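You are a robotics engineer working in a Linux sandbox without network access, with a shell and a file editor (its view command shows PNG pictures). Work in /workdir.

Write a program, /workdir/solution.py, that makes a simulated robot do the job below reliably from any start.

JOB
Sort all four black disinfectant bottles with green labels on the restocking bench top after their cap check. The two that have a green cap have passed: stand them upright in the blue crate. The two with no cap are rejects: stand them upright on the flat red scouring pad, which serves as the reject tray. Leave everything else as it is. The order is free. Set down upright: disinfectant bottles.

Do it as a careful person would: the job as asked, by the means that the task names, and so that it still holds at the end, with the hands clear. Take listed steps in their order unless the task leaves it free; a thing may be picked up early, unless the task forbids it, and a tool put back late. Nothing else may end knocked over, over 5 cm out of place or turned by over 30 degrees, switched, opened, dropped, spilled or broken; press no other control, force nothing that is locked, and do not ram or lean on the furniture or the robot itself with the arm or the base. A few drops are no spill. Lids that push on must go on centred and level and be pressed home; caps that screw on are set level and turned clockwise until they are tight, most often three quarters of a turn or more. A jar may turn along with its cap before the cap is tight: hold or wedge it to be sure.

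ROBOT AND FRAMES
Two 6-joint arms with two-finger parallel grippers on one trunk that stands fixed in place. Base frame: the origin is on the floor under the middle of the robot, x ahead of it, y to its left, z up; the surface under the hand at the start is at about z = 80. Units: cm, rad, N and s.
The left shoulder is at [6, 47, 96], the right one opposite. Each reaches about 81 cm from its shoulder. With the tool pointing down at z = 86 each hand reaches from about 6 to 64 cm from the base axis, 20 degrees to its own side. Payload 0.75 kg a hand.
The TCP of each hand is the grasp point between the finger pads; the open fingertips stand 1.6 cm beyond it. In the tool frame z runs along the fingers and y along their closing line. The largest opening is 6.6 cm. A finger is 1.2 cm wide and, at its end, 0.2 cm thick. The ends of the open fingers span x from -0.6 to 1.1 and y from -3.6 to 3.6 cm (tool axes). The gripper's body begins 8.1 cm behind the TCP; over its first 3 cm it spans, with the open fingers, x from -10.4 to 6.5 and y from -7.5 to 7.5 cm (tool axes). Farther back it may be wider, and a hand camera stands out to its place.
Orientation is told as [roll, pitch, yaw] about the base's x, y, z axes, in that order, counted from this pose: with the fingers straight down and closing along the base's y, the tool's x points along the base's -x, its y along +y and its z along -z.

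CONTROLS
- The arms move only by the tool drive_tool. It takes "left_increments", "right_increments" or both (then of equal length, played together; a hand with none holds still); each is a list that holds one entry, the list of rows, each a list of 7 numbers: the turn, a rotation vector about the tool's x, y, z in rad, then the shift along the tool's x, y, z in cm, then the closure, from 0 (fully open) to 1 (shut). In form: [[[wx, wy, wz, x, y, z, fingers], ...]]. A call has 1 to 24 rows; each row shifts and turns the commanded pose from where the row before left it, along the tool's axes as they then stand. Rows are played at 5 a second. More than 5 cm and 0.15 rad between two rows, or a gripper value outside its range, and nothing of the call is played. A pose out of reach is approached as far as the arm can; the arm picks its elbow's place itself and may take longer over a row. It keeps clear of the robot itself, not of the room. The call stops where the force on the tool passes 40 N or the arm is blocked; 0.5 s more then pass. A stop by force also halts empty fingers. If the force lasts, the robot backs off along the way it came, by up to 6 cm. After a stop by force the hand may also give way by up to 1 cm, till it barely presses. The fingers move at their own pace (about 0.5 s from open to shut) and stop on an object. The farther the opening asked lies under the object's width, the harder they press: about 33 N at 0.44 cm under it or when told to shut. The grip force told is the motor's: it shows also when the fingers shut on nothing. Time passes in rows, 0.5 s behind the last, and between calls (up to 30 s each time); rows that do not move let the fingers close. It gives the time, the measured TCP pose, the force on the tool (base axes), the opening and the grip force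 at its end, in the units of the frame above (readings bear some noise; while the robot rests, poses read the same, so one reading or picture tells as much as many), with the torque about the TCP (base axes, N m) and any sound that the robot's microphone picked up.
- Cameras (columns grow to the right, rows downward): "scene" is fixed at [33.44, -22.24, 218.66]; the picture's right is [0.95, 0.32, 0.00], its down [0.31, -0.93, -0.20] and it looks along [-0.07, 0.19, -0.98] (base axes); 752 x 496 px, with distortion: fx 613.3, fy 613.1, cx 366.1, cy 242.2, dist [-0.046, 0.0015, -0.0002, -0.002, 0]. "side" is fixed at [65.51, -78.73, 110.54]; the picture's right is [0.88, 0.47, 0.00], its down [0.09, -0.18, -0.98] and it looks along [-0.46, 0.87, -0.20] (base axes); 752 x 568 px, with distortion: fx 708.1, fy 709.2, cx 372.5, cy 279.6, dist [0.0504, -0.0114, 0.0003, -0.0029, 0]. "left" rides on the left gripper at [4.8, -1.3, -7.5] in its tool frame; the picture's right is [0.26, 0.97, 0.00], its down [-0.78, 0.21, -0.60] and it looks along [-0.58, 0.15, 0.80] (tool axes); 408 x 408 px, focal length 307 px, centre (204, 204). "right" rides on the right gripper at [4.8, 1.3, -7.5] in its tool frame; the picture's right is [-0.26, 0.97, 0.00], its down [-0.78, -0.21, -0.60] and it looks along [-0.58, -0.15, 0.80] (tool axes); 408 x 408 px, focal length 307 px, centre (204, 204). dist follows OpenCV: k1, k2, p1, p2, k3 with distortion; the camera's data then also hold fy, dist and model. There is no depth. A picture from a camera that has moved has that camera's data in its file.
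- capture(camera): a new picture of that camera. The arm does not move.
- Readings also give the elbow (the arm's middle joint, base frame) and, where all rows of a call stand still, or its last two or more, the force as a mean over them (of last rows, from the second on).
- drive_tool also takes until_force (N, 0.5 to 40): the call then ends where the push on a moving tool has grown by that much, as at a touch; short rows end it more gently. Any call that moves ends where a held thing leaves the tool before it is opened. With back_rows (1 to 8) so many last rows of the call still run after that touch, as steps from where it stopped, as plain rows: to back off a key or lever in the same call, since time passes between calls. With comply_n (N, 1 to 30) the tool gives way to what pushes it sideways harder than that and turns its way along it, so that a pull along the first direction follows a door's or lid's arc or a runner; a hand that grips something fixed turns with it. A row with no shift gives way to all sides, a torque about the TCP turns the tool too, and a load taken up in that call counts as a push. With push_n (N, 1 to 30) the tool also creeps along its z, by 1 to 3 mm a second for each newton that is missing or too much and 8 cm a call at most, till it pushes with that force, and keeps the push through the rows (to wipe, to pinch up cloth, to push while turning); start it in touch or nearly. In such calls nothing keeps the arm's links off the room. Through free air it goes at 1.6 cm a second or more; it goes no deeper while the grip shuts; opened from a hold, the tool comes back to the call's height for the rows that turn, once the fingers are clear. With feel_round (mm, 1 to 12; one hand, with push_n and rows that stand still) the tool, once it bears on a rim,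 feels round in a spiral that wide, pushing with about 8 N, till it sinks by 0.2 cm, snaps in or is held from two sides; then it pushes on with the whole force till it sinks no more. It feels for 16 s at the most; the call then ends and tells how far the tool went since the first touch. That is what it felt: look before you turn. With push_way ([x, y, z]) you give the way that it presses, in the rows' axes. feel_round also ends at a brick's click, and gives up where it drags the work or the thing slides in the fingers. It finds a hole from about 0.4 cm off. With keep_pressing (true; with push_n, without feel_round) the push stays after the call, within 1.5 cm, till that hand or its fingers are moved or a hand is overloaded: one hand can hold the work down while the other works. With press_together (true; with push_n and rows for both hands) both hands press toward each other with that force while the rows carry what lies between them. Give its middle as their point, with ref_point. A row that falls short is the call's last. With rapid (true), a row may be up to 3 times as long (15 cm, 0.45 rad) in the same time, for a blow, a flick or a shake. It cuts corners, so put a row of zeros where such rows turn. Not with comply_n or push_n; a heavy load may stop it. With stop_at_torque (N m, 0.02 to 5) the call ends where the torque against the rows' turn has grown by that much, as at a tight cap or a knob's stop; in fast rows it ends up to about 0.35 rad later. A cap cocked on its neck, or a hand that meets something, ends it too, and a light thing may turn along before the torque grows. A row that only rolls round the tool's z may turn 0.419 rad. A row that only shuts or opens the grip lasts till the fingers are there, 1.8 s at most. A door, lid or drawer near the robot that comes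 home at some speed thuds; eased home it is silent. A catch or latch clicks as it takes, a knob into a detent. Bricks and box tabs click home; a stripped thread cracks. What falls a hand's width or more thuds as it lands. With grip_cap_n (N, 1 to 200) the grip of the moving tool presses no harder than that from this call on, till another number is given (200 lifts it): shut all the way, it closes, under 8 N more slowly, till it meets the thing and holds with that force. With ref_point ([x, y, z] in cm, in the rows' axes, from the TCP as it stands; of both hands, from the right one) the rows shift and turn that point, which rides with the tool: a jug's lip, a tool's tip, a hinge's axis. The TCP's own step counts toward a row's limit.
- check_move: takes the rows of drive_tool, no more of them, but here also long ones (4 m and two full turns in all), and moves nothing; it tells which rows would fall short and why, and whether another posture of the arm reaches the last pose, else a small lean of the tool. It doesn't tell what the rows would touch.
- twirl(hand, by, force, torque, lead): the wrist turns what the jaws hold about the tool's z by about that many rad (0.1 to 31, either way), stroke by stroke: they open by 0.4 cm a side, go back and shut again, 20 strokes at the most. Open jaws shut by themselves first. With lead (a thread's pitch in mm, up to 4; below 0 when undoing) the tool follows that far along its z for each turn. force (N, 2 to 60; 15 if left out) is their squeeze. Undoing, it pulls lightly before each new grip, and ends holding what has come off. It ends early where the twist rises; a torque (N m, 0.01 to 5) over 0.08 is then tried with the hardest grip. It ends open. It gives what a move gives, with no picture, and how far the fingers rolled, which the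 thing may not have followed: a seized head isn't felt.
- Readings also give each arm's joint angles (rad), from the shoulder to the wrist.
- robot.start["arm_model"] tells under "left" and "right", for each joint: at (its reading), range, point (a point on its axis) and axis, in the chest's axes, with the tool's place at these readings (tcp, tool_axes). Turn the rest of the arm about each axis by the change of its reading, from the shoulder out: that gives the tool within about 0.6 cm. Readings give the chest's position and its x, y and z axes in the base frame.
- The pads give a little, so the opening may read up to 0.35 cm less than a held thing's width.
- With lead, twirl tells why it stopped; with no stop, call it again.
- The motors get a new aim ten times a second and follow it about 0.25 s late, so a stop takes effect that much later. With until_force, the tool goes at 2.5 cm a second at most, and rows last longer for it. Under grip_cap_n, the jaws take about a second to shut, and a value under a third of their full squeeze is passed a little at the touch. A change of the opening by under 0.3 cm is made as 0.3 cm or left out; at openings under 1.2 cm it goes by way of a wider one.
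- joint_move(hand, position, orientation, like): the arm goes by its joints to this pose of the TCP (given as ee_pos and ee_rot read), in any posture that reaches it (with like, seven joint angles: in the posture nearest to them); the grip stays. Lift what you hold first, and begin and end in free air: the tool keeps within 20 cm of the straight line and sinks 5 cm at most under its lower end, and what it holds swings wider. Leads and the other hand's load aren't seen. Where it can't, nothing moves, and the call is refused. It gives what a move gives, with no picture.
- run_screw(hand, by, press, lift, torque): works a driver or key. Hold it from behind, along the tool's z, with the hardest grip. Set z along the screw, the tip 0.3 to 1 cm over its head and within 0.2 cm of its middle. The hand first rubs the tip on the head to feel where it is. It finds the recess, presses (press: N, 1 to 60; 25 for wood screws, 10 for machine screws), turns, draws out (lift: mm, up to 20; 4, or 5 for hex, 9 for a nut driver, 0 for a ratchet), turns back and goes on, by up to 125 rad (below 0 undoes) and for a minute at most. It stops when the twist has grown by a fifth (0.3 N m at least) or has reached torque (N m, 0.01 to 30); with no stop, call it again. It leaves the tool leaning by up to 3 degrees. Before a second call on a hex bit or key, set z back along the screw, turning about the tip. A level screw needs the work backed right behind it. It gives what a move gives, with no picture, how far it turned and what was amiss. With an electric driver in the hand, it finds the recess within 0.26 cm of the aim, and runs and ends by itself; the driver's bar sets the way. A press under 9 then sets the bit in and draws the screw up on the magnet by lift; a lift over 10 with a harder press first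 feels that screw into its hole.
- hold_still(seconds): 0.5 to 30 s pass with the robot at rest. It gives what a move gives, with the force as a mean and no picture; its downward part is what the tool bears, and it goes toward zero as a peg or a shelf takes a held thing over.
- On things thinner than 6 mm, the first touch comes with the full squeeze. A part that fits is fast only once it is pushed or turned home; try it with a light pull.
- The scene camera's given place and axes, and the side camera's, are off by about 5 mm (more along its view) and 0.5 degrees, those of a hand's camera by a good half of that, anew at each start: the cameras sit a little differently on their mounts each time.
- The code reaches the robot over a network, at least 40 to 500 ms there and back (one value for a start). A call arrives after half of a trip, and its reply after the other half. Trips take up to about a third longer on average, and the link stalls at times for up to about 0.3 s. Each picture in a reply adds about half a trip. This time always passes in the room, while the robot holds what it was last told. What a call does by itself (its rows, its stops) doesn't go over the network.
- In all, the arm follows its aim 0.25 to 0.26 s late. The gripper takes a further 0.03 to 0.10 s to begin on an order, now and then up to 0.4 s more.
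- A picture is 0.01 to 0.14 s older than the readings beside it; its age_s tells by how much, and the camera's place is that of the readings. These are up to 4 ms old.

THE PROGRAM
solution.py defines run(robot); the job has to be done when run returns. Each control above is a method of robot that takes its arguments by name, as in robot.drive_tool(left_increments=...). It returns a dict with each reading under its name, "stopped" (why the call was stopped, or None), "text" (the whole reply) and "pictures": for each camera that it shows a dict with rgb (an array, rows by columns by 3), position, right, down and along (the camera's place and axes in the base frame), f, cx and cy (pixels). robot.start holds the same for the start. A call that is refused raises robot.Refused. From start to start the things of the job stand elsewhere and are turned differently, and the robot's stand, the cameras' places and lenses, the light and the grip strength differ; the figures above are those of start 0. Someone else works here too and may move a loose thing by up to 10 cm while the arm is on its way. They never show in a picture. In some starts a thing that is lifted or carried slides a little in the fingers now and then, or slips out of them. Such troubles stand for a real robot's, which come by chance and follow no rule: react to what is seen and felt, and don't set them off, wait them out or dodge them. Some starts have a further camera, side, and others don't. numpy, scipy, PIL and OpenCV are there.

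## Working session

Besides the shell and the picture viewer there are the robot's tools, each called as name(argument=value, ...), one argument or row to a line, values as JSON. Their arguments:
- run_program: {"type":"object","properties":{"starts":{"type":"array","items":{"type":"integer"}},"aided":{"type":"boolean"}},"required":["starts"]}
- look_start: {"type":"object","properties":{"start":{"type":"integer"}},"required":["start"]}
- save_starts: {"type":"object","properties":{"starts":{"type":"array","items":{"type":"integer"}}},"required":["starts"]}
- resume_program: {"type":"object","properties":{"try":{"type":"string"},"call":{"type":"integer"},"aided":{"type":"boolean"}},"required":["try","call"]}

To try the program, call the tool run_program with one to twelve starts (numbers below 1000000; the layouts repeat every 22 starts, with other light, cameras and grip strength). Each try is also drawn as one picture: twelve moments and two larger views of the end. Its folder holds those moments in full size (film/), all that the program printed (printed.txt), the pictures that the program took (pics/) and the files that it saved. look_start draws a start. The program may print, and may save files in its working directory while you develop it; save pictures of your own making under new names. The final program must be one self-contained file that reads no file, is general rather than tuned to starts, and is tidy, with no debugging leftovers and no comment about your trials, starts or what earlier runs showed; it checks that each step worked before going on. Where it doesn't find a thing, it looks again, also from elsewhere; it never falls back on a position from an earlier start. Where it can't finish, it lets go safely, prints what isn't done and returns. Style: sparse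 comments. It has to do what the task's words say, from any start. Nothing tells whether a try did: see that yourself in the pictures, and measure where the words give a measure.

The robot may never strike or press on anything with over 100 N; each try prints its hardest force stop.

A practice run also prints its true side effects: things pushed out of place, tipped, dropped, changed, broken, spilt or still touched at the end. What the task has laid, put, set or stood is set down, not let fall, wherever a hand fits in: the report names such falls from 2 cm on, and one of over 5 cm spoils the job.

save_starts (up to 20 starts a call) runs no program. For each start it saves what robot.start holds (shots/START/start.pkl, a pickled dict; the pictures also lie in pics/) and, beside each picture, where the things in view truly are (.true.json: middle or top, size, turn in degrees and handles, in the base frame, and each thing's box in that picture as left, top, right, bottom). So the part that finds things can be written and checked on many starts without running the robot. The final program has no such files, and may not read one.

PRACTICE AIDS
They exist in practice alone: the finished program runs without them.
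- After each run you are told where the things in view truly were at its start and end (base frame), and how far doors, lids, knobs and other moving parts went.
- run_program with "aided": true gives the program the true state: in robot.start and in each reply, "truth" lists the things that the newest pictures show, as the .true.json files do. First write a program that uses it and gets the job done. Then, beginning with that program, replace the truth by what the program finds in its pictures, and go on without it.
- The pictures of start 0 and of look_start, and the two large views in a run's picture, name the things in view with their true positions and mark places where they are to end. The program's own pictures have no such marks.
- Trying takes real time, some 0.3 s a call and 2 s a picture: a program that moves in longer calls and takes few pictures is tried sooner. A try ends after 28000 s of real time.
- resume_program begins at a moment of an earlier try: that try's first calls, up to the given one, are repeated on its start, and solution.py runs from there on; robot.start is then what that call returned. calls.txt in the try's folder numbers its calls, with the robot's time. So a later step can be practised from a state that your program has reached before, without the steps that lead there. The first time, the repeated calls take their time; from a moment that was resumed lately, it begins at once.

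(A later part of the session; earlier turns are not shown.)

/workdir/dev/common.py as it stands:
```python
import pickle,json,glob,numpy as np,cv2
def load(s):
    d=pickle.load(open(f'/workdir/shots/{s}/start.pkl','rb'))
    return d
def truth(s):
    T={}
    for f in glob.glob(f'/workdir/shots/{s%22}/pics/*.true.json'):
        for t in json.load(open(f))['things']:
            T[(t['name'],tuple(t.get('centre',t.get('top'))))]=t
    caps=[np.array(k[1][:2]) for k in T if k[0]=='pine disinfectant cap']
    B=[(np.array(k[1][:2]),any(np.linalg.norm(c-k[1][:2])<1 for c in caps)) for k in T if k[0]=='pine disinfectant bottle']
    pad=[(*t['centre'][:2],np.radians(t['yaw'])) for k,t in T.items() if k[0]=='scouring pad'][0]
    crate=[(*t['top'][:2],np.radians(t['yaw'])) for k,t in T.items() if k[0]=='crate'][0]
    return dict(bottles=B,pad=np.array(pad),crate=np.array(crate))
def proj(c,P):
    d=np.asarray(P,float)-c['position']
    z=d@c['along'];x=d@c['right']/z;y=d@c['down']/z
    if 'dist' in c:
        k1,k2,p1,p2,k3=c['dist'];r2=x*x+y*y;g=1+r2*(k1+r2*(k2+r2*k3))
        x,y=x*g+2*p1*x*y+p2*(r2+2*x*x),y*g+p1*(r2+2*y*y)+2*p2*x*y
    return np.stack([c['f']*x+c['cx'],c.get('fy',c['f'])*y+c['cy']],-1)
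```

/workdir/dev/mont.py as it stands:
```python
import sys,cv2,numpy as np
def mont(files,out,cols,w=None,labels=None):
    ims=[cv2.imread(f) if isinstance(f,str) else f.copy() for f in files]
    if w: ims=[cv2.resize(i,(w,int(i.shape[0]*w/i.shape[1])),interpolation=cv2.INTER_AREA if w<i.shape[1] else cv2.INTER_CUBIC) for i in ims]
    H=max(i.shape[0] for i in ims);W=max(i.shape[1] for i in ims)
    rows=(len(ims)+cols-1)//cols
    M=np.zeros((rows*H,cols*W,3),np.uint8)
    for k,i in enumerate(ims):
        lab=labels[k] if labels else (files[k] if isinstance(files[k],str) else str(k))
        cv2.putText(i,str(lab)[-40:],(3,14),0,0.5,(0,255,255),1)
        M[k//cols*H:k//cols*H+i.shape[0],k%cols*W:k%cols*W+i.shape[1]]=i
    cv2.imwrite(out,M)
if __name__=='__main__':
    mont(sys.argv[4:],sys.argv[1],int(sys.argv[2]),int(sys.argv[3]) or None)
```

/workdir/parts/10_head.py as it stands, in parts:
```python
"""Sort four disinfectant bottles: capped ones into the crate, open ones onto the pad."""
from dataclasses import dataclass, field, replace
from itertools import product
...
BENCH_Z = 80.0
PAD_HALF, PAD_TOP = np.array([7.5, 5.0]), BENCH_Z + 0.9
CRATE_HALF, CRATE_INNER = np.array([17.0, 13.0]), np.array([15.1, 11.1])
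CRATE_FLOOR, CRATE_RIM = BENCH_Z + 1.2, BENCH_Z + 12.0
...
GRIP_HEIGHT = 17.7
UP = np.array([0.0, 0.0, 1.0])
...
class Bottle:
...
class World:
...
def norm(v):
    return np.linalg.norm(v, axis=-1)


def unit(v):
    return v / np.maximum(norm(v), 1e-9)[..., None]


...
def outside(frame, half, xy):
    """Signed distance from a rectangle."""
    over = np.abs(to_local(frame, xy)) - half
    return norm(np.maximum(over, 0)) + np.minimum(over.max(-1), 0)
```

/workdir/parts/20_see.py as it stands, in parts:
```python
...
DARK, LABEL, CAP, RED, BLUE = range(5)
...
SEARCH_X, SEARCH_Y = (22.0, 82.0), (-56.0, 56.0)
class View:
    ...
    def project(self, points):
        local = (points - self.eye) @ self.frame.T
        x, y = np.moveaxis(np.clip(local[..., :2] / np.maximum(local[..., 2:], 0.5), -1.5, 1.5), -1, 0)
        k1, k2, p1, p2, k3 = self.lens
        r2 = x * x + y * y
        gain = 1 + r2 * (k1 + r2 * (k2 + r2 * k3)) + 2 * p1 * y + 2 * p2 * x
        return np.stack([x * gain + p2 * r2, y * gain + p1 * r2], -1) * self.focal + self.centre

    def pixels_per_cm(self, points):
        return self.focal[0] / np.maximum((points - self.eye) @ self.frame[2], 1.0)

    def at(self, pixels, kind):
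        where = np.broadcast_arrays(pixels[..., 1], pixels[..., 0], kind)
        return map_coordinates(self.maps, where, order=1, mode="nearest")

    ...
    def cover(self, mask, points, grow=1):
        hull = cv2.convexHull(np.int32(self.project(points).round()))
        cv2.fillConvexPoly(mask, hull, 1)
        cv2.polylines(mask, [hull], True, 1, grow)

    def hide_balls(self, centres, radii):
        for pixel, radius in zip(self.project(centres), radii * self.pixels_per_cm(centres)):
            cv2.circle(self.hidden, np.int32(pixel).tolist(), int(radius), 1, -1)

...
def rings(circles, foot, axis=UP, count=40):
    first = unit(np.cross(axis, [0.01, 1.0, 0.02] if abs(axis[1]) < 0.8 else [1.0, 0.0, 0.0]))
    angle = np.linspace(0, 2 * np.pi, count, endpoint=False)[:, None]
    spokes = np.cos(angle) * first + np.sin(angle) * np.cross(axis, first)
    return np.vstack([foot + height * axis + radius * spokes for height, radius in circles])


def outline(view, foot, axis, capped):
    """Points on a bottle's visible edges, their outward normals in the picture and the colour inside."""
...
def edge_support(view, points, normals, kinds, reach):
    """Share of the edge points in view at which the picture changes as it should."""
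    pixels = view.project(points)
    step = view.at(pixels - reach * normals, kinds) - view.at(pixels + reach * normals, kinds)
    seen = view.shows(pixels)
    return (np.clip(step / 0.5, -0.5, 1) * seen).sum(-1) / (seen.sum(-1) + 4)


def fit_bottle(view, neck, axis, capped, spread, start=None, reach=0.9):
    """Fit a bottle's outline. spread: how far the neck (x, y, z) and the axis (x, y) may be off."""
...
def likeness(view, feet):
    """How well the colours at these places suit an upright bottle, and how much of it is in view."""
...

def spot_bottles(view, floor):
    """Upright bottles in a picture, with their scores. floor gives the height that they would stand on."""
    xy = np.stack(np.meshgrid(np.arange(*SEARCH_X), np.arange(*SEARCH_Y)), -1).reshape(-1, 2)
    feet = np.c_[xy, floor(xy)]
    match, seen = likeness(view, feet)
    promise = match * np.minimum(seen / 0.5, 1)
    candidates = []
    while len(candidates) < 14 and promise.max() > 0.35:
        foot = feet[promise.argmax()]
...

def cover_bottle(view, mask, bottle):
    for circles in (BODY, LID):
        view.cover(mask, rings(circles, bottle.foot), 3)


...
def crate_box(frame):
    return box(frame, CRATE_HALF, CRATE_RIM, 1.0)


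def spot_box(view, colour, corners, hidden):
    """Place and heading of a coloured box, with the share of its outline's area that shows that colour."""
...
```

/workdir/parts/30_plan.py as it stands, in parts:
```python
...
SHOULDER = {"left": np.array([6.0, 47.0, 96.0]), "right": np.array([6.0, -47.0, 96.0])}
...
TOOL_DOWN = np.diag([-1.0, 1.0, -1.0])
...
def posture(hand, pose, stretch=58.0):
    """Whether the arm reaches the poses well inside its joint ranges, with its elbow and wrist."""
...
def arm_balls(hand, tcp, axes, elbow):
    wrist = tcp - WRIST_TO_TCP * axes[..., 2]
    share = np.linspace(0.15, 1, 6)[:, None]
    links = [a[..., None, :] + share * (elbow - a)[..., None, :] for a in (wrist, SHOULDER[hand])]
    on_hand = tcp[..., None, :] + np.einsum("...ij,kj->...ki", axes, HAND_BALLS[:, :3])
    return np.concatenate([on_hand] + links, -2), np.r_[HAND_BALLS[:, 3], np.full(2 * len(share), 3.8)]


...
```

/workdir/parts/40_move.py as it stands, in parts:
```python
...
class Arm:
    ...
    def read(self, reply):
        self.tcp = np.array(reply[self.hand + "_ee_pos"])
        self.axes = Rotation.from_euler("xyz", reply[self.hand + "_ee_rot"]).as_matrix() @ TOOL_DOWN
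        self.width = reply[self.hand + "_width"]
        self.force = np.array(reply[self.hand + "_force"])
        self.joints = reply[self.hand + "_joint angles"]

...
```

View /workdir/dev/m1.png

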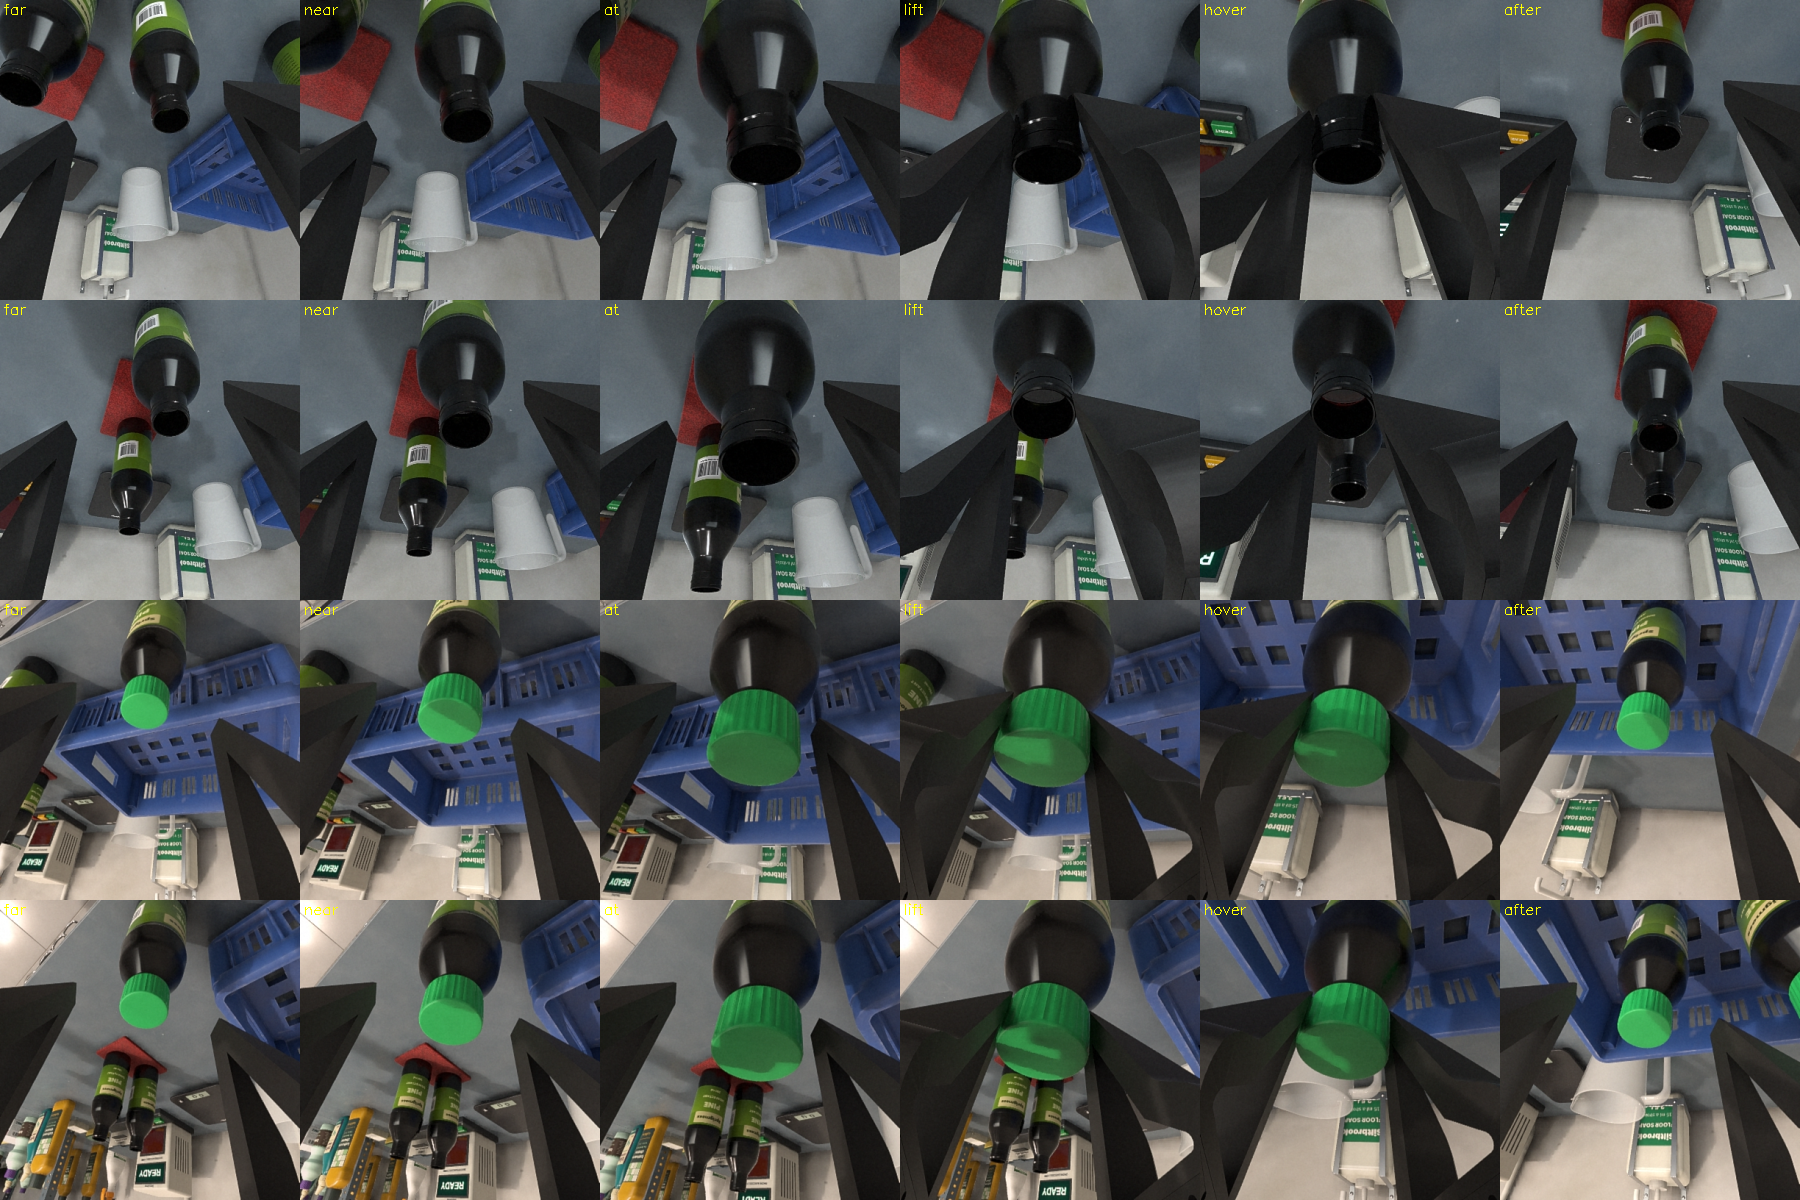

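```bash
cd /workdir && cat >> parts/20_see.py <<'EOF'


def hide_fingers(view, tcp, axes, width):
    for side in (-1, 1):
        corners = [(x, side * (width / 2 + y), z) for x, y, z in FINGER]
        view.cover(view.hidden, tcp + np.array(corners) @ axes.T, 13)


def sight_bottle(view, neck, axis, capped, reach, give):
    """Look for a bottle close by, within reach of where its neck should be. give: how far its axis may be off."""
    span = np.arange(-reach, reach + 0.01, reach / 7)
    shifts = np.array([s for s in product(span, span, np.arange(-1.5, 1.6, 0.5)) if norm(s[:2]) <= reach])
    points, normals, kinds = outline(view, neck - GRIP_HEIGHT * axis, axis, capped)
    promise = edge_support(view, points + shifts[:, None], normals, kinds, 0.4 * view.pixels_per_cm(neck))
    fits = []
    for _ in range(3):
        shift = shifts[promise.argmax()]
        promise[norm(shifts - shift) < 0.4 * reach] = -1
        fits.append(fit_bottle(view, neck, axis, capped, [reach, reach, 1.5, give, give], neck + shift, 0.6))
    return max(fits, key=lambda fit: fit[2])
EOF
sed -i 's/^SEARCH_X, SEARCH_Y = .*/FINGER = [(-0.7, 0, 1.7), (0.8, 0, 1.7), (0.8, 0.4, 1.7), (-1.5, 0, -5), (1.5, 0, -5), (1.5, 3.5, -5), (-1.5, 3.5, -5)]\nSEARCH_X, SEARCH_Y = (22.0, 82.0), (-56.0, 56.0)/' parts/20_see.py
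cat > dev/handtest.py <<'EOF'
import sys,time,pickle,glob;sys.path.insert(0,'dev')
from mont import mont
exec(open('parts/10_head.py').read()+open('parts/20_see.py').read()+open('parts/30_plan.py').read())
np.set_printoptions(precision=2,suppress=True)
def draw(v,rgb,neck,axis,capped):
    im=rgb[...,::-1].copy();im[v.hidden>0]=im[v.hidden>0]//2+[60,0,60]
    P,N,K=outline(v,neck-GRIP_HEIGHT*axis,axis,capped)
    for p in v.project(P): cv2.circle(im,np.int32(p.round()).tolist(),2,(0,255,255),-1)
    return im
if __name__=='__main__':
  ims=[];labs=[]
  log=pickle.load(open(sys.argv[1],'rb'))
  rng=np.random.default_rng(0)
  for e in log:
    if e['cam'] in SHOULDER and e['tag'] in ('far','near','at','shut','lift','hover'):
        tcp,axes,w,_=e['arms'][e['cam']]
        v=View(e['pic']);hide_fingers(v,tcp,axes,w)
        t=min([t for t in e['truth'] if t['name']=='pine disinfectant bottle'],key=lambda t:norm(tcp+(6*axes[:,2] if e['tag']=='far' else 0)-t['centre']))
        neck=np.array(t['centre'])+[0,0,GRIP_HEIGHT-9.3]
        capped=any(norm(np.array(c['centre'])-neck)<3 for c in e['truth'] if c['name']=='pine disinfectant cap')
        t0=time.time()
        reach=3.5 if e['tag']=='far' else 2
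        n,a,s=sight_bottle(v,neck if w>5 else tcp,UP,capped,reach,0.08)
        print(e['tag'],'d',n-neck,'tool',(n-tcp)@axes,'axis',np.degrees(a[:2]).round(1),t['tilt'],f'{s:.2f} {time.time()-t0:.2f}s')
        ims.append(draw(v,e['pic']['rgb'],n,a,capped));labs.append(e['tag'])
  mont(ims[:24],'dev/m1.png',6,300,labs)
EOF
python3 dev/handtest.py runs/005_start6/log.pkl
```

```text
far d [-0.4   0.74  0.75] tool [-3.18  0.75  7.93] axis [-0.3 -3.2] 0 0.83 0.07s
near d [-0.44  0.44  0.73] tool [-1.05  0.62  3.64] axis [-0.1 -3.8] 0 0.90 0.07s
at d [-0.38  0.3   0.61] tool [-0.19  0.54 -0.44] axis [ 0.5 -3.1] 0 0.87 0.07s
shut d [-0.25  0.28  0.64] tool [-0.33 -0.16 -0.16] axis [ 1.1 -3.6] 2 0.84 0.07s
lift d [-0.28  0.42  0.62] tool [-0.29 -0.16 -0.17] axis [ 1.4 -2.6] 2 0.79 0.07s
hover d [-0.38 -0.05  0.74] tool [-0.22 -0.2  -0.19] axis [-1.4 -3.3] 0 0.76 0.07s
far d [-0.19  0.76  0.62] tool [-3.29  0.74  7.71] axis [-0.8 -3.1] 0 0.79 0.06s
near d [-0.26  0.56  0.59] tool [-1.27  0.62  3.59] axis [-0.2 -2.5] 0 0.78 0.07s
at d [-0.37  0.26  0.6 ] tool [ 0.09  0.39 -0.66] axis [ 0.  -2.5] 0 0.78 0.07s
shut d [-0.26  0.27  0.66] tool [-0.05 -0.23 -0.4 ] axis [-0.5 -3.1] 1 0.72 0.07s
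lift d [-0.35  0.49  0.55] tool [ 0.71 -0.04  1.79] axis [-0.1 -2.1] 1 0.73 0.06s
hover d [-0.47  0.17  0.6 ] tool [ 0.73 -0.12  1.89] axis [-1.5 -3.2] 1 0.75 0.06s
far d [ 0.11  0.36 -0.34] tool [-2.51  0.23  8.7 ] axis [-1.  -1.8] 0 0.67 0.07s
near d [ 0.22  0.2  -0.36] tool [-0.91  0.29  4.65] axis [-0.8 -2.1] 0 0.74 0.07s
at d [ 0.3   0.03 -0.39] tool [-0.14  0.22  0.34] axis [-0.6 -2.1] 0 0.72 0.07s
shut d [ 0.2  -0.11 -0.45] tool [-0.2  -0.19  0.23] axis [-1.4 -3.1] 1 0.68 0.07s
lift d [ 0.39 -0.2  -0.4 ] tool [-0.19 -0.18  0.16] axis [-0.1 -3.8] 2 0.64 0.07s
hover d [ 0.09 -0.23 -0.33] tool [-0.19 -0.17  0.24] axis [-1.5 -2.5] 2 0.63 0.07s
far d [ 0.21  0.36 -0.35] tool [-2.26  0.17  8.39] axis [-1.5 -1.4] 0 0.66 0.07s
near d [ 0.25  0.22 -0.35] tool [-0.93  0.35  4.5 ] axis [-1.4 -1.5] 0 0.71 0.07s
at d [ 0.32  0.04 -0.43] tool [-0.07  0.37  0.63] axis [-1.5 -1.8] 0 0.77 0.07s
shut d [ 0.09 -0.07 -0.47] tool [-0.07 -0.16  0.56] axis [-2.7 -2.7] 2 0.67 0.07s
lift d [ 0.38 -0.35 -0.74] tool [-0.19 -0.12  0.82] axis [-1.9 -4.4] 2 0.62 0.07s
hover d [ 0.23 -0.31 -0.47] tool [-0.1  -0.15  0.72] axis [-1.8 -2.5] 2 0.57 0.07s
```

View /workdir/dev/m1.png

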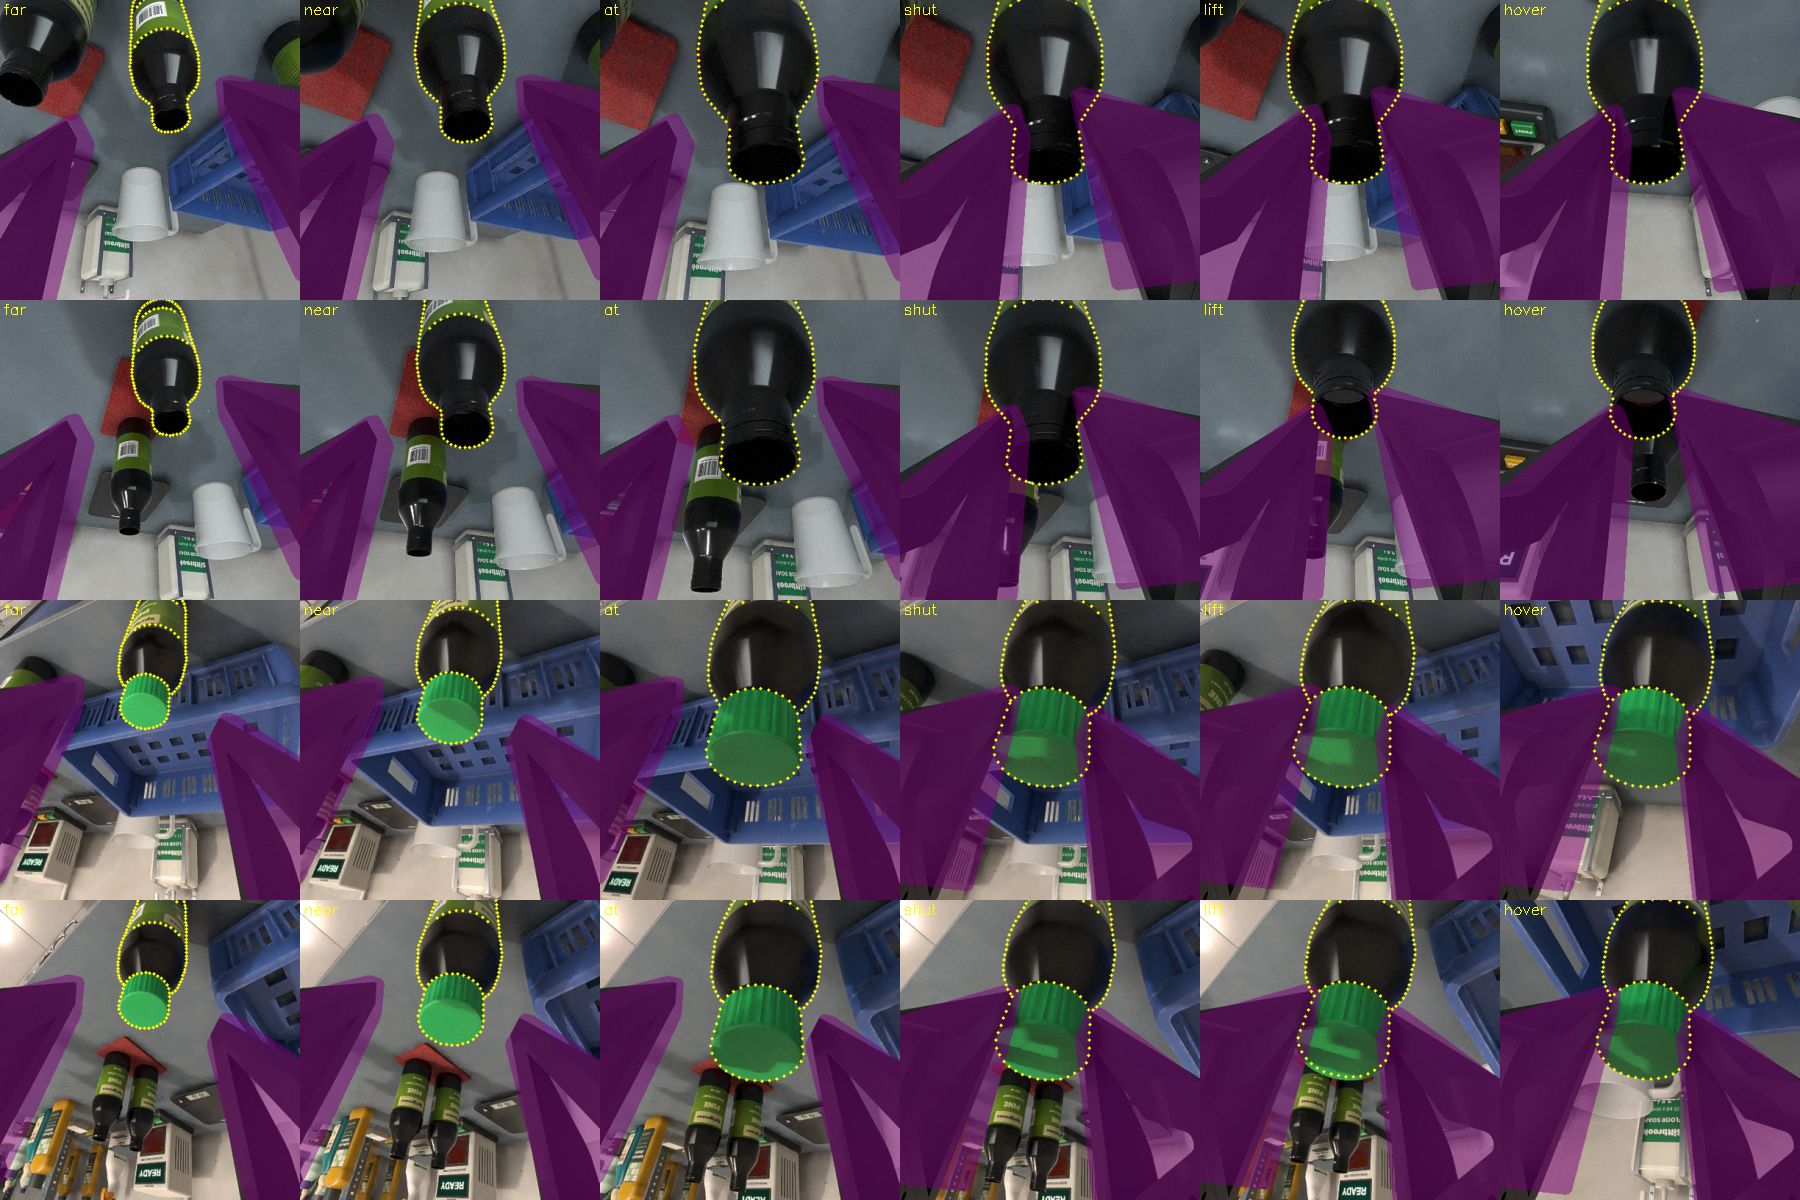

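```bash
cd /workdir && cat > dev/handstat.py <<'EOF'
import sys;sys.path.insert(0,'dev')
from handtest import *
from collections import defaultdict
S=defaultdict(list);rng=np.random.default_rng(0);rows=[];W=[]
for f in sorted(glob.glob('runs/005*/log.pkl')):
    log=pickle.load(open(f,'rb'));cur={}
    for e in log:
        if e['cam'] in SHOULDER and e['tag'] not in ('trouble',):
            tcp,axes,w,_=e['arms'][e['cam']]
            v=View(e['pic']);hide_fingers(v,tcp,axes,w)
            B=[t for t in e['truth'] if t['name']=='pine disinfectant bottle']
            t=min(B,key=lambda t:norm((tcp+(8*axes[:,2] if e['tag'] in('far','after') else 0)-t['centre'])[:2]))
            neck=np.array(t['centre'])+[0,0,GRIP_HEIGHT-9.3]
            capped=any(norm(np.array(c['centre'])-neck)<3 for c in e['truth'] if c['name']=='pine disinfectant cap')
            reach=3.5 if e['tag'] in('far','after') else 2
            g=neck+np.r_[rng.normal(0,1.0 if reach>3 else .3,2),0]
            n,a,s=sight_bottle(v,g if w>5 else tcp,UP,capped,reach,0.08)
            if e['tag']=='far':
                cur={}
                an=rng.uniform(0,7);n2,a2,s2=sight_bottle(v,neck+rng.uniform(5,10)*np.r_[np.cos(an),np.sin(an),0],UP,capped,reach,0.08)
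                if min(norm(n2[:2]-b['centre'][:2]) for b in B)>3: W.append(s2)
                S['wrongcap'].append(sight_bottle(v,g,UP,not capped,reach,0.08)[2])
            cur[e['tag']]=(n,a,s,t,tcp,axes);S[e['tag']].append(s)
            if e['tag']=='after':
                d=lambda k:cur[k][0]-cur[k][3]['centre']-[0,0,8.4]
                fin=np.array(t['centre'][:2]);n,a=cur['down'][:2];a0=cur['near'][1];nh,ah=cur['hover'][:2]
                e0=fin-(cur['down'][4]-d('at'))[:2];e1=fin-(n-d('at'))[:2];e2=fin-(n-d('at')-17.7*(a-a0))[:2];e3=fin-(nh-d('at')-17.7*(ah-a0))[:2];e4=fin-(nh-d('at'))[:2]
                e5=fin-(nh-d('at')-17.7*(ah-cur['shut'][1]))[:2]
                rows.append(np.r_[e0,e1,e2,e3,e4,e5])
                print(f[14:-8],e['cam'][0],int(capped),'far-at',(d('far')-d('at')).round(1),'near-at',(d('near')-d('at')).round(1),'open-at',(d('open')-d('at')).round(1),'vert',np.degrees(a0[:2]).round(),'held',np.degrees((ah-a0)[:2]).round(),cur['hover'][3]['tilt'],e4.round(1),e3.round(1))
for k in S: print(k,np.sort(S[k])[[0,1,2,len(S[k])//2,-1]])
print('nothing',np.sort(W)[::-1][:10]);rows=np.array(rows);print(np.sqrt((rows**2).mean(0)),rows.mean(0))
EOF
python3 dev/handstat.py
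```

```text
0 r 0 far-at [-0.2  0.  -0.2] near-at [-0.1  0.1 -0.2] open-at [ 0.  -0.1  0. ] vert [1. 1.] held [-1. -0.] 1 [ 0.1 -0.4] [-0.3 -0.5]
0 r 0 far-at [-0.1  0.3 -0.1] near-at [-0.   0.1 -0.1] open-at [ 0.  -0.2 -0. ] vert [ 2. -1.] held [-0.  1.] 1 [0.1 0.1] [0.  0.5]
0 l 1 far-at [-0.2 -0.   0.1] near-at [-0.1 -0.  -0. ] open-at [0.  0.1 0. ] vert [-0. -1.] held [-1.  1.] 0 [ 0.1 -0. ] [-0.3  0.2]
0 l 1 far-at [-0.  -0.2 -0.5] near-at [-0.1  0.1  0. ] open-at [ 0.1 -0.2 -0.3] vert [-1. -1.] held [-1.  2.] 1 [0.1 0.2] [-0.2  0.9]
1 r 0 far-at [ 0.6 -0.4 -0.2] near-at [ 0.4 -0.2 -0.1] open-at [-0.1  0.1 -0. ] vert [-2.  3.] held [ 1. -1.] 1 [-0.5 -0.1] [-0.1 -0.4]
1 r 0 far-at [ 0.6 -0.3 -0.2] near-at [ 0.2 -0.2 -0.1] open-at [ 0.  0. -0.] vert [-3.  3.] held [ 2. -2.] 2 [0.  0.7] [0.8 0.2]
1 l 1 far-at [ 0.5  0.  -0.6] near-at [ 0.2  0.  -0.2] open-at [ 0.3  0.  -0.1] vert [0. 1.] held [-2.  1.] 2 [ 0.1 -0.4] [-0.4 -0.1]
1 l 1 far-at [ 0.3  0.2 -0.2] near-at [0.  0.2 0.3] open-at [-0.   0.2  0.1] vert [0. 0.] held [-0. -0.] 1 [ 0.3 -0.1] [ 0.2 -0.2]
10 r 0 far-at [ 0.6 -0.4 -0.1] near-at [ 0.2 -0.3 -0. ] open-at [-0.1 -0.5  0. ] vert [-4.  3.] held [ 4. -0.] 3 [-0.8  1.1] [0.3 1. ]
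10 r 0 far-at [ 0.2 -0.5 -0.2] near-at [ 0.2 -0.3 -0.1] open-at [ 0.  -0.1 -0.1] vert [-3.  4.] held [ 4. -4.] 6 [-1.2  1.8] [-0.   0.5]
10 l 1 far-at [-0.1  0.5  0.4] near-at [-0.2  0.4  0.3] open-at [-0.   0.   0.1] vert [-1. -2.] held [ 1. -1.] 1 [-0.5 -0.3] [-0.1 -0.5]
10 l 1 far-at [ 0.3 -0.  -0.4] near-at [-0.   0.3  0.1] open-at [0.  0.  0.1] vert [-2. -2.] held [0. 2.] 1 [-0.3 -0.2] [-0.2  0.3]
13 r 0 far-at [ 0.3  0.3 -0.5] near-at [ 0.1  0.1 -0.2] open-at [-0.   0.1 -0. ] vert [0. 0.] held [-1. -1.] 2 [ 0.9 -0.1] [ 0.7 -0.2]
13 r 0 far-at [ 0.3  0.4 -0.4] near-at [ 0.2  0.2 -0.2] open-at [-0.1  0.1  0. ] vert [0. 0.] held [-1. -0.] 2 [0.8 0. ] [ 0.6 -0.1]
13 l 1 far-at [-0.   0.3 -0.3] near-at [ 0.   0.1 -0.2] open-at [-0.4 -0.3  0.3] vert [ 1. -2.] held [-1. -0.] 2 [0.3 0.8] [0.1 0.7]
13 l 1 far-at [ 0.1  0.2 -0.4] near-at [ 0.   0.1 -0.2] open-at [-0.3 -0.2 -0. ] vert [-0. -2.] held [ 2. -2.] 2 [0.2 0.7] [0.8 0.2]
2 r 0 far-at [-0.1 -0.1 -0.7] near-at [-0.  -0.  -0.3] open-at [-0.6  0.1  0.1] vert [ 1. -0.] held [0. 1.] 3 [ 1.  -0.5] [ 1.1 -0.3]
2 r 0 far-at [-0.3 -0.1 -0.5] near-at [-0.1 -0.  -0.3] open-at [-0.1  0.1  0.1] vert [2. 0.] held [-2.  1.] 3 [ 0.3 -1. ] [-0.2 -0.5]
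2 l 1 far-at [ 0.1 -0.2 -0.3] near-at [-0.1  0.   0.1] open-at [ 0.   0.1 -0. ] vert [-2. -1.] held [1. 1.] 0 [ 0.3 -0.2] [0.6 0.2]
2 l 1 far-at [ 0.  -0.2 -0.2] near-at [-0.1  0.   0.2] open-at [0.1 0.1 0. ] vert [-1.  0.] held [ 1. -2.] 2 [0.3 1.3] [0.5 0.7]
3 r 0 far-at [ 0.3  0.  -0.2] near-at [ 0.3  0.2 -0.2] open-at [ 0.2 -0.  -0.3] vert [-1.  1.] held [-0.  1.] 2 [0.  0.9] [0.  1.1]
3 r 0 far-at [ 0.4 -0.1 -0.3] near-at [ 0.2 -0.1 -0.2] open-at [-0.1 -0.1 -0.3] vert [-2.  2.] held [ 2. -3.] 3 [-0.   1.2] [0.6 0.2]
3 l 1 far-at [ 0.6  0.2 -0.4] near-at [0.2 0.1 0.1] open-at [ 0.   0.1 -0.1] vert [-3. -1.] held [ 0. -2.] 0 [ 0.2 -0.2] [ 0.3 -0.7]
3 l 1 far-at [ 0.7 -0.  -0.5] near-at [ 0.3 -0.1 -0.3] open-at [ 0.2  0.2 -0.1] vert [-3. -1.] held [ 1. -0.] 2 [-0.3 -0.9] [-0. -1.]
4 r 0 far-at [ 1.  -0.2 -0.1] near-at [ 0.4 -0.1  0. ] open-at [ 0.1 -0.2 -0.1] vert [-4. -0.] held [1. 0.] 1 [-0.4  0.6] [-0.1  0.6]
4 r 0 far-at [ 0.6 -0.7 -0.1] near-at [ 0.3 -0.3 -0. ] open-at [-0.1  0.7 -0.1] vert [-3.  2.] held [ 0. -0.] 1 [-0.1 -0.3] [-0.1 -0.4]
4 l 1 far-at [ 0.2 -0.1 -0.3] near-at [ 0.1 -0.   0. ] open-at [ 0.2  0.2 -0.1] vert [-0.  0.] held [-1.  2.] 0 [ 0.1 -0. ] [-0.1  0.5]
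4 l 1 far-at [ 0.  -0.   0.1] near-at [-0.  -0.   0.1] open-at [ 0.2  0.  -0.1] vert [2. 1.] held [-1. -1.] 0 [-0.2  0.1] [-0.5 -0.2]
5 r 0 far-at [ 0.4  0.7 -0.3] near-at [ 0.2  0.3 -0.1] open-at [ 0.2 -0.1  0.1] vert [-0. -0.] held [-1. -1.] 0 [-0.1  0.1] [-0.4 -0.3]
5 r 0 far-at [ 0.2  0.3 -0.1] near-at [ 0.   0.1 -0. ] open-at [-0.2 -0.1 -0. ] vert [-1. -1.] held [1. 0.] 2 [-0.5 -0.5] [-0.2 -0.5]
5 l 1 far-at [ 0.1 -0.1  0.3] near-at [-0.  -0.   0.2] open-at [-0.1  0.1 -0.1] vert [-0.  1.] held [-0. -2.] 1 [0.2 0.2] [ 0.1 -0.5]
5 l 1 far-at [ 0.2 -0.4 -0.4] near-at [ 0.  -0.2 -0.3] open-at [-0.1  0.2 -0.2] vert [1. 1.] held [-2. -1.] 2 [0.  0.3] [-0.6  0.1]
6 r 0 far-at [-0.   0.4  0.1] near-at [-0.   0.2  0.1] open-at [ 0.2 -0.4 -0.1] vert [-0. -4.] held [-1.  1.] 0 [-0.   0.2] [-0.4  0.4]
6 r 0 far-at [ 0.3  0.5 -0. ] near-at [ 0.1  0.3 -0. ] open-at [ 0.3  0.  -0.1] vert [-0. -2.] held [-1. -1.] 1 [ 0.1 -0. ] [-0.3 -0.3]
6 l 1 far-at [-0.2  0.3  0.1] near-at [-0.1  0.2  0. ] open-at [ 0.  -0.2 -0. ] vert [-1. -2.] held [-1. -1.] 2 [0.5 0.5] [0.3 0.3]
6 l 1 far-at [-0.1  0.3  0.1] near-at [-0.1  0.2  0.1] open-at [-0.  -0.2  0. ] vert [-1. -1.] held [-0. -1.] 2 [0.2 0.8] [0.1 0.5]
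7 r 0 far-at [ 0.3  0.2 -0.2] near-at [ 0.2  0.1 -0.1] open-at [ 0.2 -0.2  0. ] vert [-0. -0.] held [ 1. -0.] 1 [-0.3 -0.2] [-0.2 -0.3]
7 r 0 far-at [ 0.2 -0.  -0.2] near-at [ 0.1 -0.  -0.1] open-at [ 0.1  0.1 -0.1] vert [-0.  0.] held [-0.  0.] 1 [ 0.3 -0.1] [0.2 0. ]
7 l 1 far-at [ 0.4 -0.2  0.2] near-at [ 0.3 -0.2  0. ] open-at [ 0.2  0.4 -0. ] vert [-2.  0.] held [-1. -0.] 1 [-0.  -0.3] [-0.3 -0.4]
7 l 1 far-at [ 0.4 -0.4  0.1] near-at [ 0.2 -0.2  0. ] open-at [0.5 0.6 0. ] vert [-2.  1.] held [ 2. -1.] 3 [-1.4 -0.6] [-0.7 -0.9]
8 r 0 far-at [0.1 0.  0. ] near-at [ 0.1  0.1 -0. ] open-at [ 0.1 -0.2  0.1] vert [-1.  1.] held [ 1. -0.] 2 [-0.5 -0.2] [-0.3 -0.3]
8 r 0 far-at [ 0.3  0.1 -0.1] near-at [ 0.1  0.  -0.1] open-at [-0.1  0.3 -0.1] vert [-0.  0.] held [-0.  1.] 2 [-0.4 -0.6] [-0.5 -0.2]
8 l 1 far-at [-0.7  0.   0.2] near-at [-0.4  0.1  0.1] open-at [ 0.  -0.1 -0.2] vert [-1. -2.] held [0. 1.] 2 [0.6 0.5] [0.6 0.8]
8 l 1 far-at [-0.5 -0.1 -0.3] near-at [-0.2 -0.1 -0.2] open-at [-0.2 -0.   0.3] vert [ 0. -2.] held [ 0. -3.] 3 [0. 1.] [0.2 0.1]
9 r 0 far-at [ 0.4 -0.3 -0.2] near-at [-0.2 -0.5  0.1] open-at [-0.1 -0.1 -0.1] vert [-2.  3.] held [ 2. -2.] 4 [-0.4  1.2] [0.1 0.7]
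9 r 0 far-at [-0.7 -1.7  0. ] near-at [-0.  -0.5 -0.3] open-at [-0.2  0.1 -0.2] vert [-3.  4.] held [ 3. -4.] 4 [-1.1  0.8] [-0.1 -0.3]
9 l 1 far-at [-0.  -0.3 -0.3] near-at [-0.1  0.   0.1] open-at [-0.2  0.   0.3] vert [-1. -2.] held [ 1. -1.] 1 [0.2 0.3] [0.4 0.1]
9 l 1 far-at [-0.1 -0.2 -0.2] near-at [ 0.  -0.1 -0.1] open-at [-0.2  0.1  0.2] vert [-1. -2.] held [1. 0.] 1 [-0.   0.1] [0.4 0.2]
wrongcap [0.   0.03 0.12 0.43 0.54]
far [0.6  0.6  0.62 0.74 0.91]
near [0.57 0.6  0.62 0.74 0.92]
at [0.59 0.61 0.63 0.78 0.91]
shut [0.52 0.54 0.54 0.7  0.89]
lift [0.5  0.54 0.57 0.7  0.89]
carried [0.45 0.48 0.49 0.64 0.87]
hover [0.42 0.48 0.49 0.65 0.84]
down [0.4  0.48 0.5  0.65 0.82]
open [0.49 0.55 0.55 0.69 0.88]
after [0.39 0.47 0.48 0.66 0.91]
nothing [0.55 0.39 0.37 0.28 0.26 0.25 0.25 0.25 0.25 0.22]
[0.37 0.75 0.51 0.62 0.42 0.52 0.41 0.49 0.49 0.62 0.55 0.63] [-0.07  0.18 -0.26  0.16 -0.07  0.07  0.05  0.04 -0.04  0.17  0.07  0.11]
```

```bash
cd /workdir && python3 - <<'EOF'
import re
s=open('parts/20_see.py').read()
a=s.index('def spot_bottles');b=s.index('def cover_bottle')
new='''def cap_share(view, feet):
    crown = rings([(18.0, 0.6), (18.8, 1.0)], np.zeros(3), count=8)
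    return np.mean(view.at(view.project(feet[..., None, :] + crown), CAP) > 0.5, -1)


def obscured(view, bottle, world):
    """The view without what the crate's walls and nearer bottles hide of this bottle."""
    view = copy(view)
    view.hidden = view.hidden.copy()
    for other in world.bottles:
        if norm((other.foot - view.eye)[:2]) < norm((bottle.foot - view.eye)[:2]):
            cover_bottle(view, view.hidden, other)
    corners = crate_box(world.crate)
    for a, b in ((0, 1), (1, 2), (2, 3), (3, 0)):
        facing = np.cross(corners[b] - corners[a], UP)
        if ((view.eye - corners[a]) @ facing) * ((bottle.foot - corners[a]) @ facing) < 0:
            view.cover(view.hidden, corners[[a, b, a + 4, b + 4]], 5)
    return view


def examine(view, bottle, world, reach=0.8):
    """The bottle as fitted to a far view, how well it matches, and the share of it that is in sight."""
    view = obscured(view, bottle, world)
    spread = [2 * reach, 2 * reach, 1e-3, 1e-4, 1e-4]
    neck, _, edges = fit_bottle(view, bottle.foot + GRIP_HEIGHT * UP, UP, bottle.capped, spread, reach=reach)
    foot = neck - GRIP_HEIGHT * UP
    (match,), (seen,) = likeness(view, foot[None])
    return Bottle(foot, bottle.capped), match * edges, seen


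def spot_bottles(view, world):
    """Upright bottles in a picture, with their scores."""
    xy = np.stack(np.meshgrid(np.arange(*SEARCH_X), np.arange(*SEARCH_Y)), -1).reshape(-1, 2)
    feet = np.c_[xy, floor_height(world, xy)]
    match, seen = likeness(view, feet)
    promise = match * np.minimum(seen / 0.5, 1) + 0.5 * cap_share(view, feet)
    candidates = []
    while len(candidates) < 14 and promise.max() > 0.35:
        foot = feet[promise.argmax()]
        promise[norm(xy - foot[:2]) < 3.5] = 0
        candidates.append(examine(view, Bottle(foot, bool(cap_share(view, foot) > 0.25)), world, 1.2)[0])
    found = []
    while candidates:
        rated = [examine(view, b, replace(world, bottles=[f for f, _ in found])) for b in candidates]
        best, score = max(((b, score * min(seen / 0.3, 1)) for b, score, seen in rated), key=lambda pair: pair[1])
        if score < 0.15:
            break
        found.append((best, score))
        candidates = [b for b, _, _ in rated if norm(b.foot[:2] - best.foot[:2]) > 5.5]
    return found


'''
s=s[:a]+new+s[b:]
s=s.replace('SEARCH_X, SEARCH_Y = (22.0, 82.0)','SEARCH_X, SEARCH_Y = (23.0, 82.0)')
open('parts/20_see.py','w').write(s)
h=open('parts/10_head.py').read()
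h=h.replace('from dataclasses import dataclass, field, replace','from copy import copy\nfrom dataclasses import dataclass, replace')
h+='''

def floor_height(world, xy):
    on_pad = np.where(outside(world.pad, PAD_HALF, xy) < 0, PAD_TOP, BENCH_Z)
    return np.where(outside(world.crate, CRATE_HALF, xy) < 0, CRATE_FLOOR, on_pad)
'''
open('parts/10_head.py','w').write(h)
EOF
cat > dev/seetest.py <<'EOF'
import sys,time,pickle,glob;sys.path.insert(0,'dev')
from common import truth,load
from mont import mont
from multiprocessing import Pool
exec(open('parts/10_head.py').read()+open('parts/20_see.py').read()+open('parts/30_plan.py').read())
np.set_printoptions(precision=2,suppress=True);cv2.setNumThreads(1)
def cases():
    for f in sorted(glob.glob('runs/005*/log.pkl')):
        s=int(f.split('start')[1].split('/')[0]);log=pickle.load(open(f,'rb'))
        L=[e for e in log if e['tag']=='survey']
        for k,e in enumerate(L):
            mates=[x for x in L[max(k-1,0):k+2] if all(np.all(x['arms'][h][0]==e['arms'][h][0]) for h in SHOULDER)]
            TT=sum([x['truth'] for x in mates],[])
            B={tuple(t['centre'][:2]) for t in TT if t['name']=='pine disinfectant bottle'}
            yield f'{s}.{k}',e,np.array(list(B))
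    for s in range(40):
        d=load(s);T=truth(s)
        for c in ('scene','side'):
            if c in d['pictures']:
                arms={h:(np.array(d[h+'_ee_pos']),Rotation.from_euler('xyz',d[h+'_ee_rot']).as_matrix()@TOOL_DOWN) for h in SHOULDER}
                yield f's{s}',dict(pic=d['pictures'][c],cam=c,arms=arms),np.array([b for b,_ in T['bottles']])
def crop(v,e,b,lab):
    c=v.project(b.foot+9*UP);k=150/(26*v.pixels_per_cm(b.foot+9*UP))
    M=np.array([[k,0,75-k*c[0]],[0,k,75-k*c[1]]]);im=cv2.warpAffine(e['pic']['rgb'][...,::-1].copy(),M,(150,150),flags=cv2.INTER_CUBIC)
    h=cv2.warpAffine(v.hidden,M,(150,150));im[h>0]=im[h>0]*.8+[40,0,40]
    for p in v.project(outline(v,b.foot,UP,b.capped)[0][::3]): cv2.circle(im,np.int32((M@np.r_[p,1]).round()).tolist(),0,(0,255,255),-1)
    return im,lab
def one(case):
    name,e,B=case;v=View(e['pic']);out=[]
    if unit(v.eye-[45,0,80])[2]<0.45: return out
    for h in SHOULDER:
        tcp,axes=e['arms'][h][:2];c,r=arm_balls(h,tcp,axes,posture(h,np.r_[tcp,0,np.arccos(-axes[2,2])])[1]);v.hide_balls(c,r+1)
    cr,cs=spot_box(v,BLUE,crate_box,v.hidden);pad,ps=spot_box(v,RED,pad_box,v.hidden|(v.maps[...,DARK]>1)|(v.maps[...,LABEL]>.3))
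    w=World([],pad,cr);F=spot_bottles(v,w);hit=set()
    for b,sc in F:
        i=norm(B-b.foot[:2]).argmin();ok=norm(B[i]-b.foot[:2])<2.5
        if ok: hit.add(i)
        out.append(('good' if ok else 'bad',sc,*crop(v,e,b,f'{name}{e["cam"][1]} {sc:.2f}')))
    for i in set(range(len(B)))-hit:
        b=Bottle(np.r_[B[i],floor_height(w,B[i])],False)
        if likeness(v,b.foot[None])[1][0]>.6: out.append(('good',0,*crop(v,e,b,f'{name}{e["cam"][1]} miss')))
    return out
if __name__=='__main__':
    t=time.time();R=sum(Pool(8).map(one,list(cases())),[])
    G=sorted([r for r in R if r[0]=='good'],key=lambda r:r[1]);Bd=sorted([r for r in R if r[0]=='bad'],key=lambda r:-r[1])
    print(len(G),np.percentile([g[1] for g in G],[1,3,5,10,25,50]),len(Bd),np.array([b[1] for b in Bd[:20]]),time.time()-t)
    S=G[:36]+Bd[:24];mont([r[2] for r in S],'dev/m1.png',12,None,[r[3] for r in S])
EOF
nproc; OMP_NUM_THREADS=1 python3 dev/seetest.py
```

```text
2
745 [0.19 0.36 0.4  0.45 0.52 0.63] 312 [0.83 0.55 0.53 0.52 0.49 0.48 0.48 0.46 0.46 0.46 0.43 0.42 0.41 0.4
 0.39 0.38 0.37 0.36 0.36 0.35] 144.41279292106628
```

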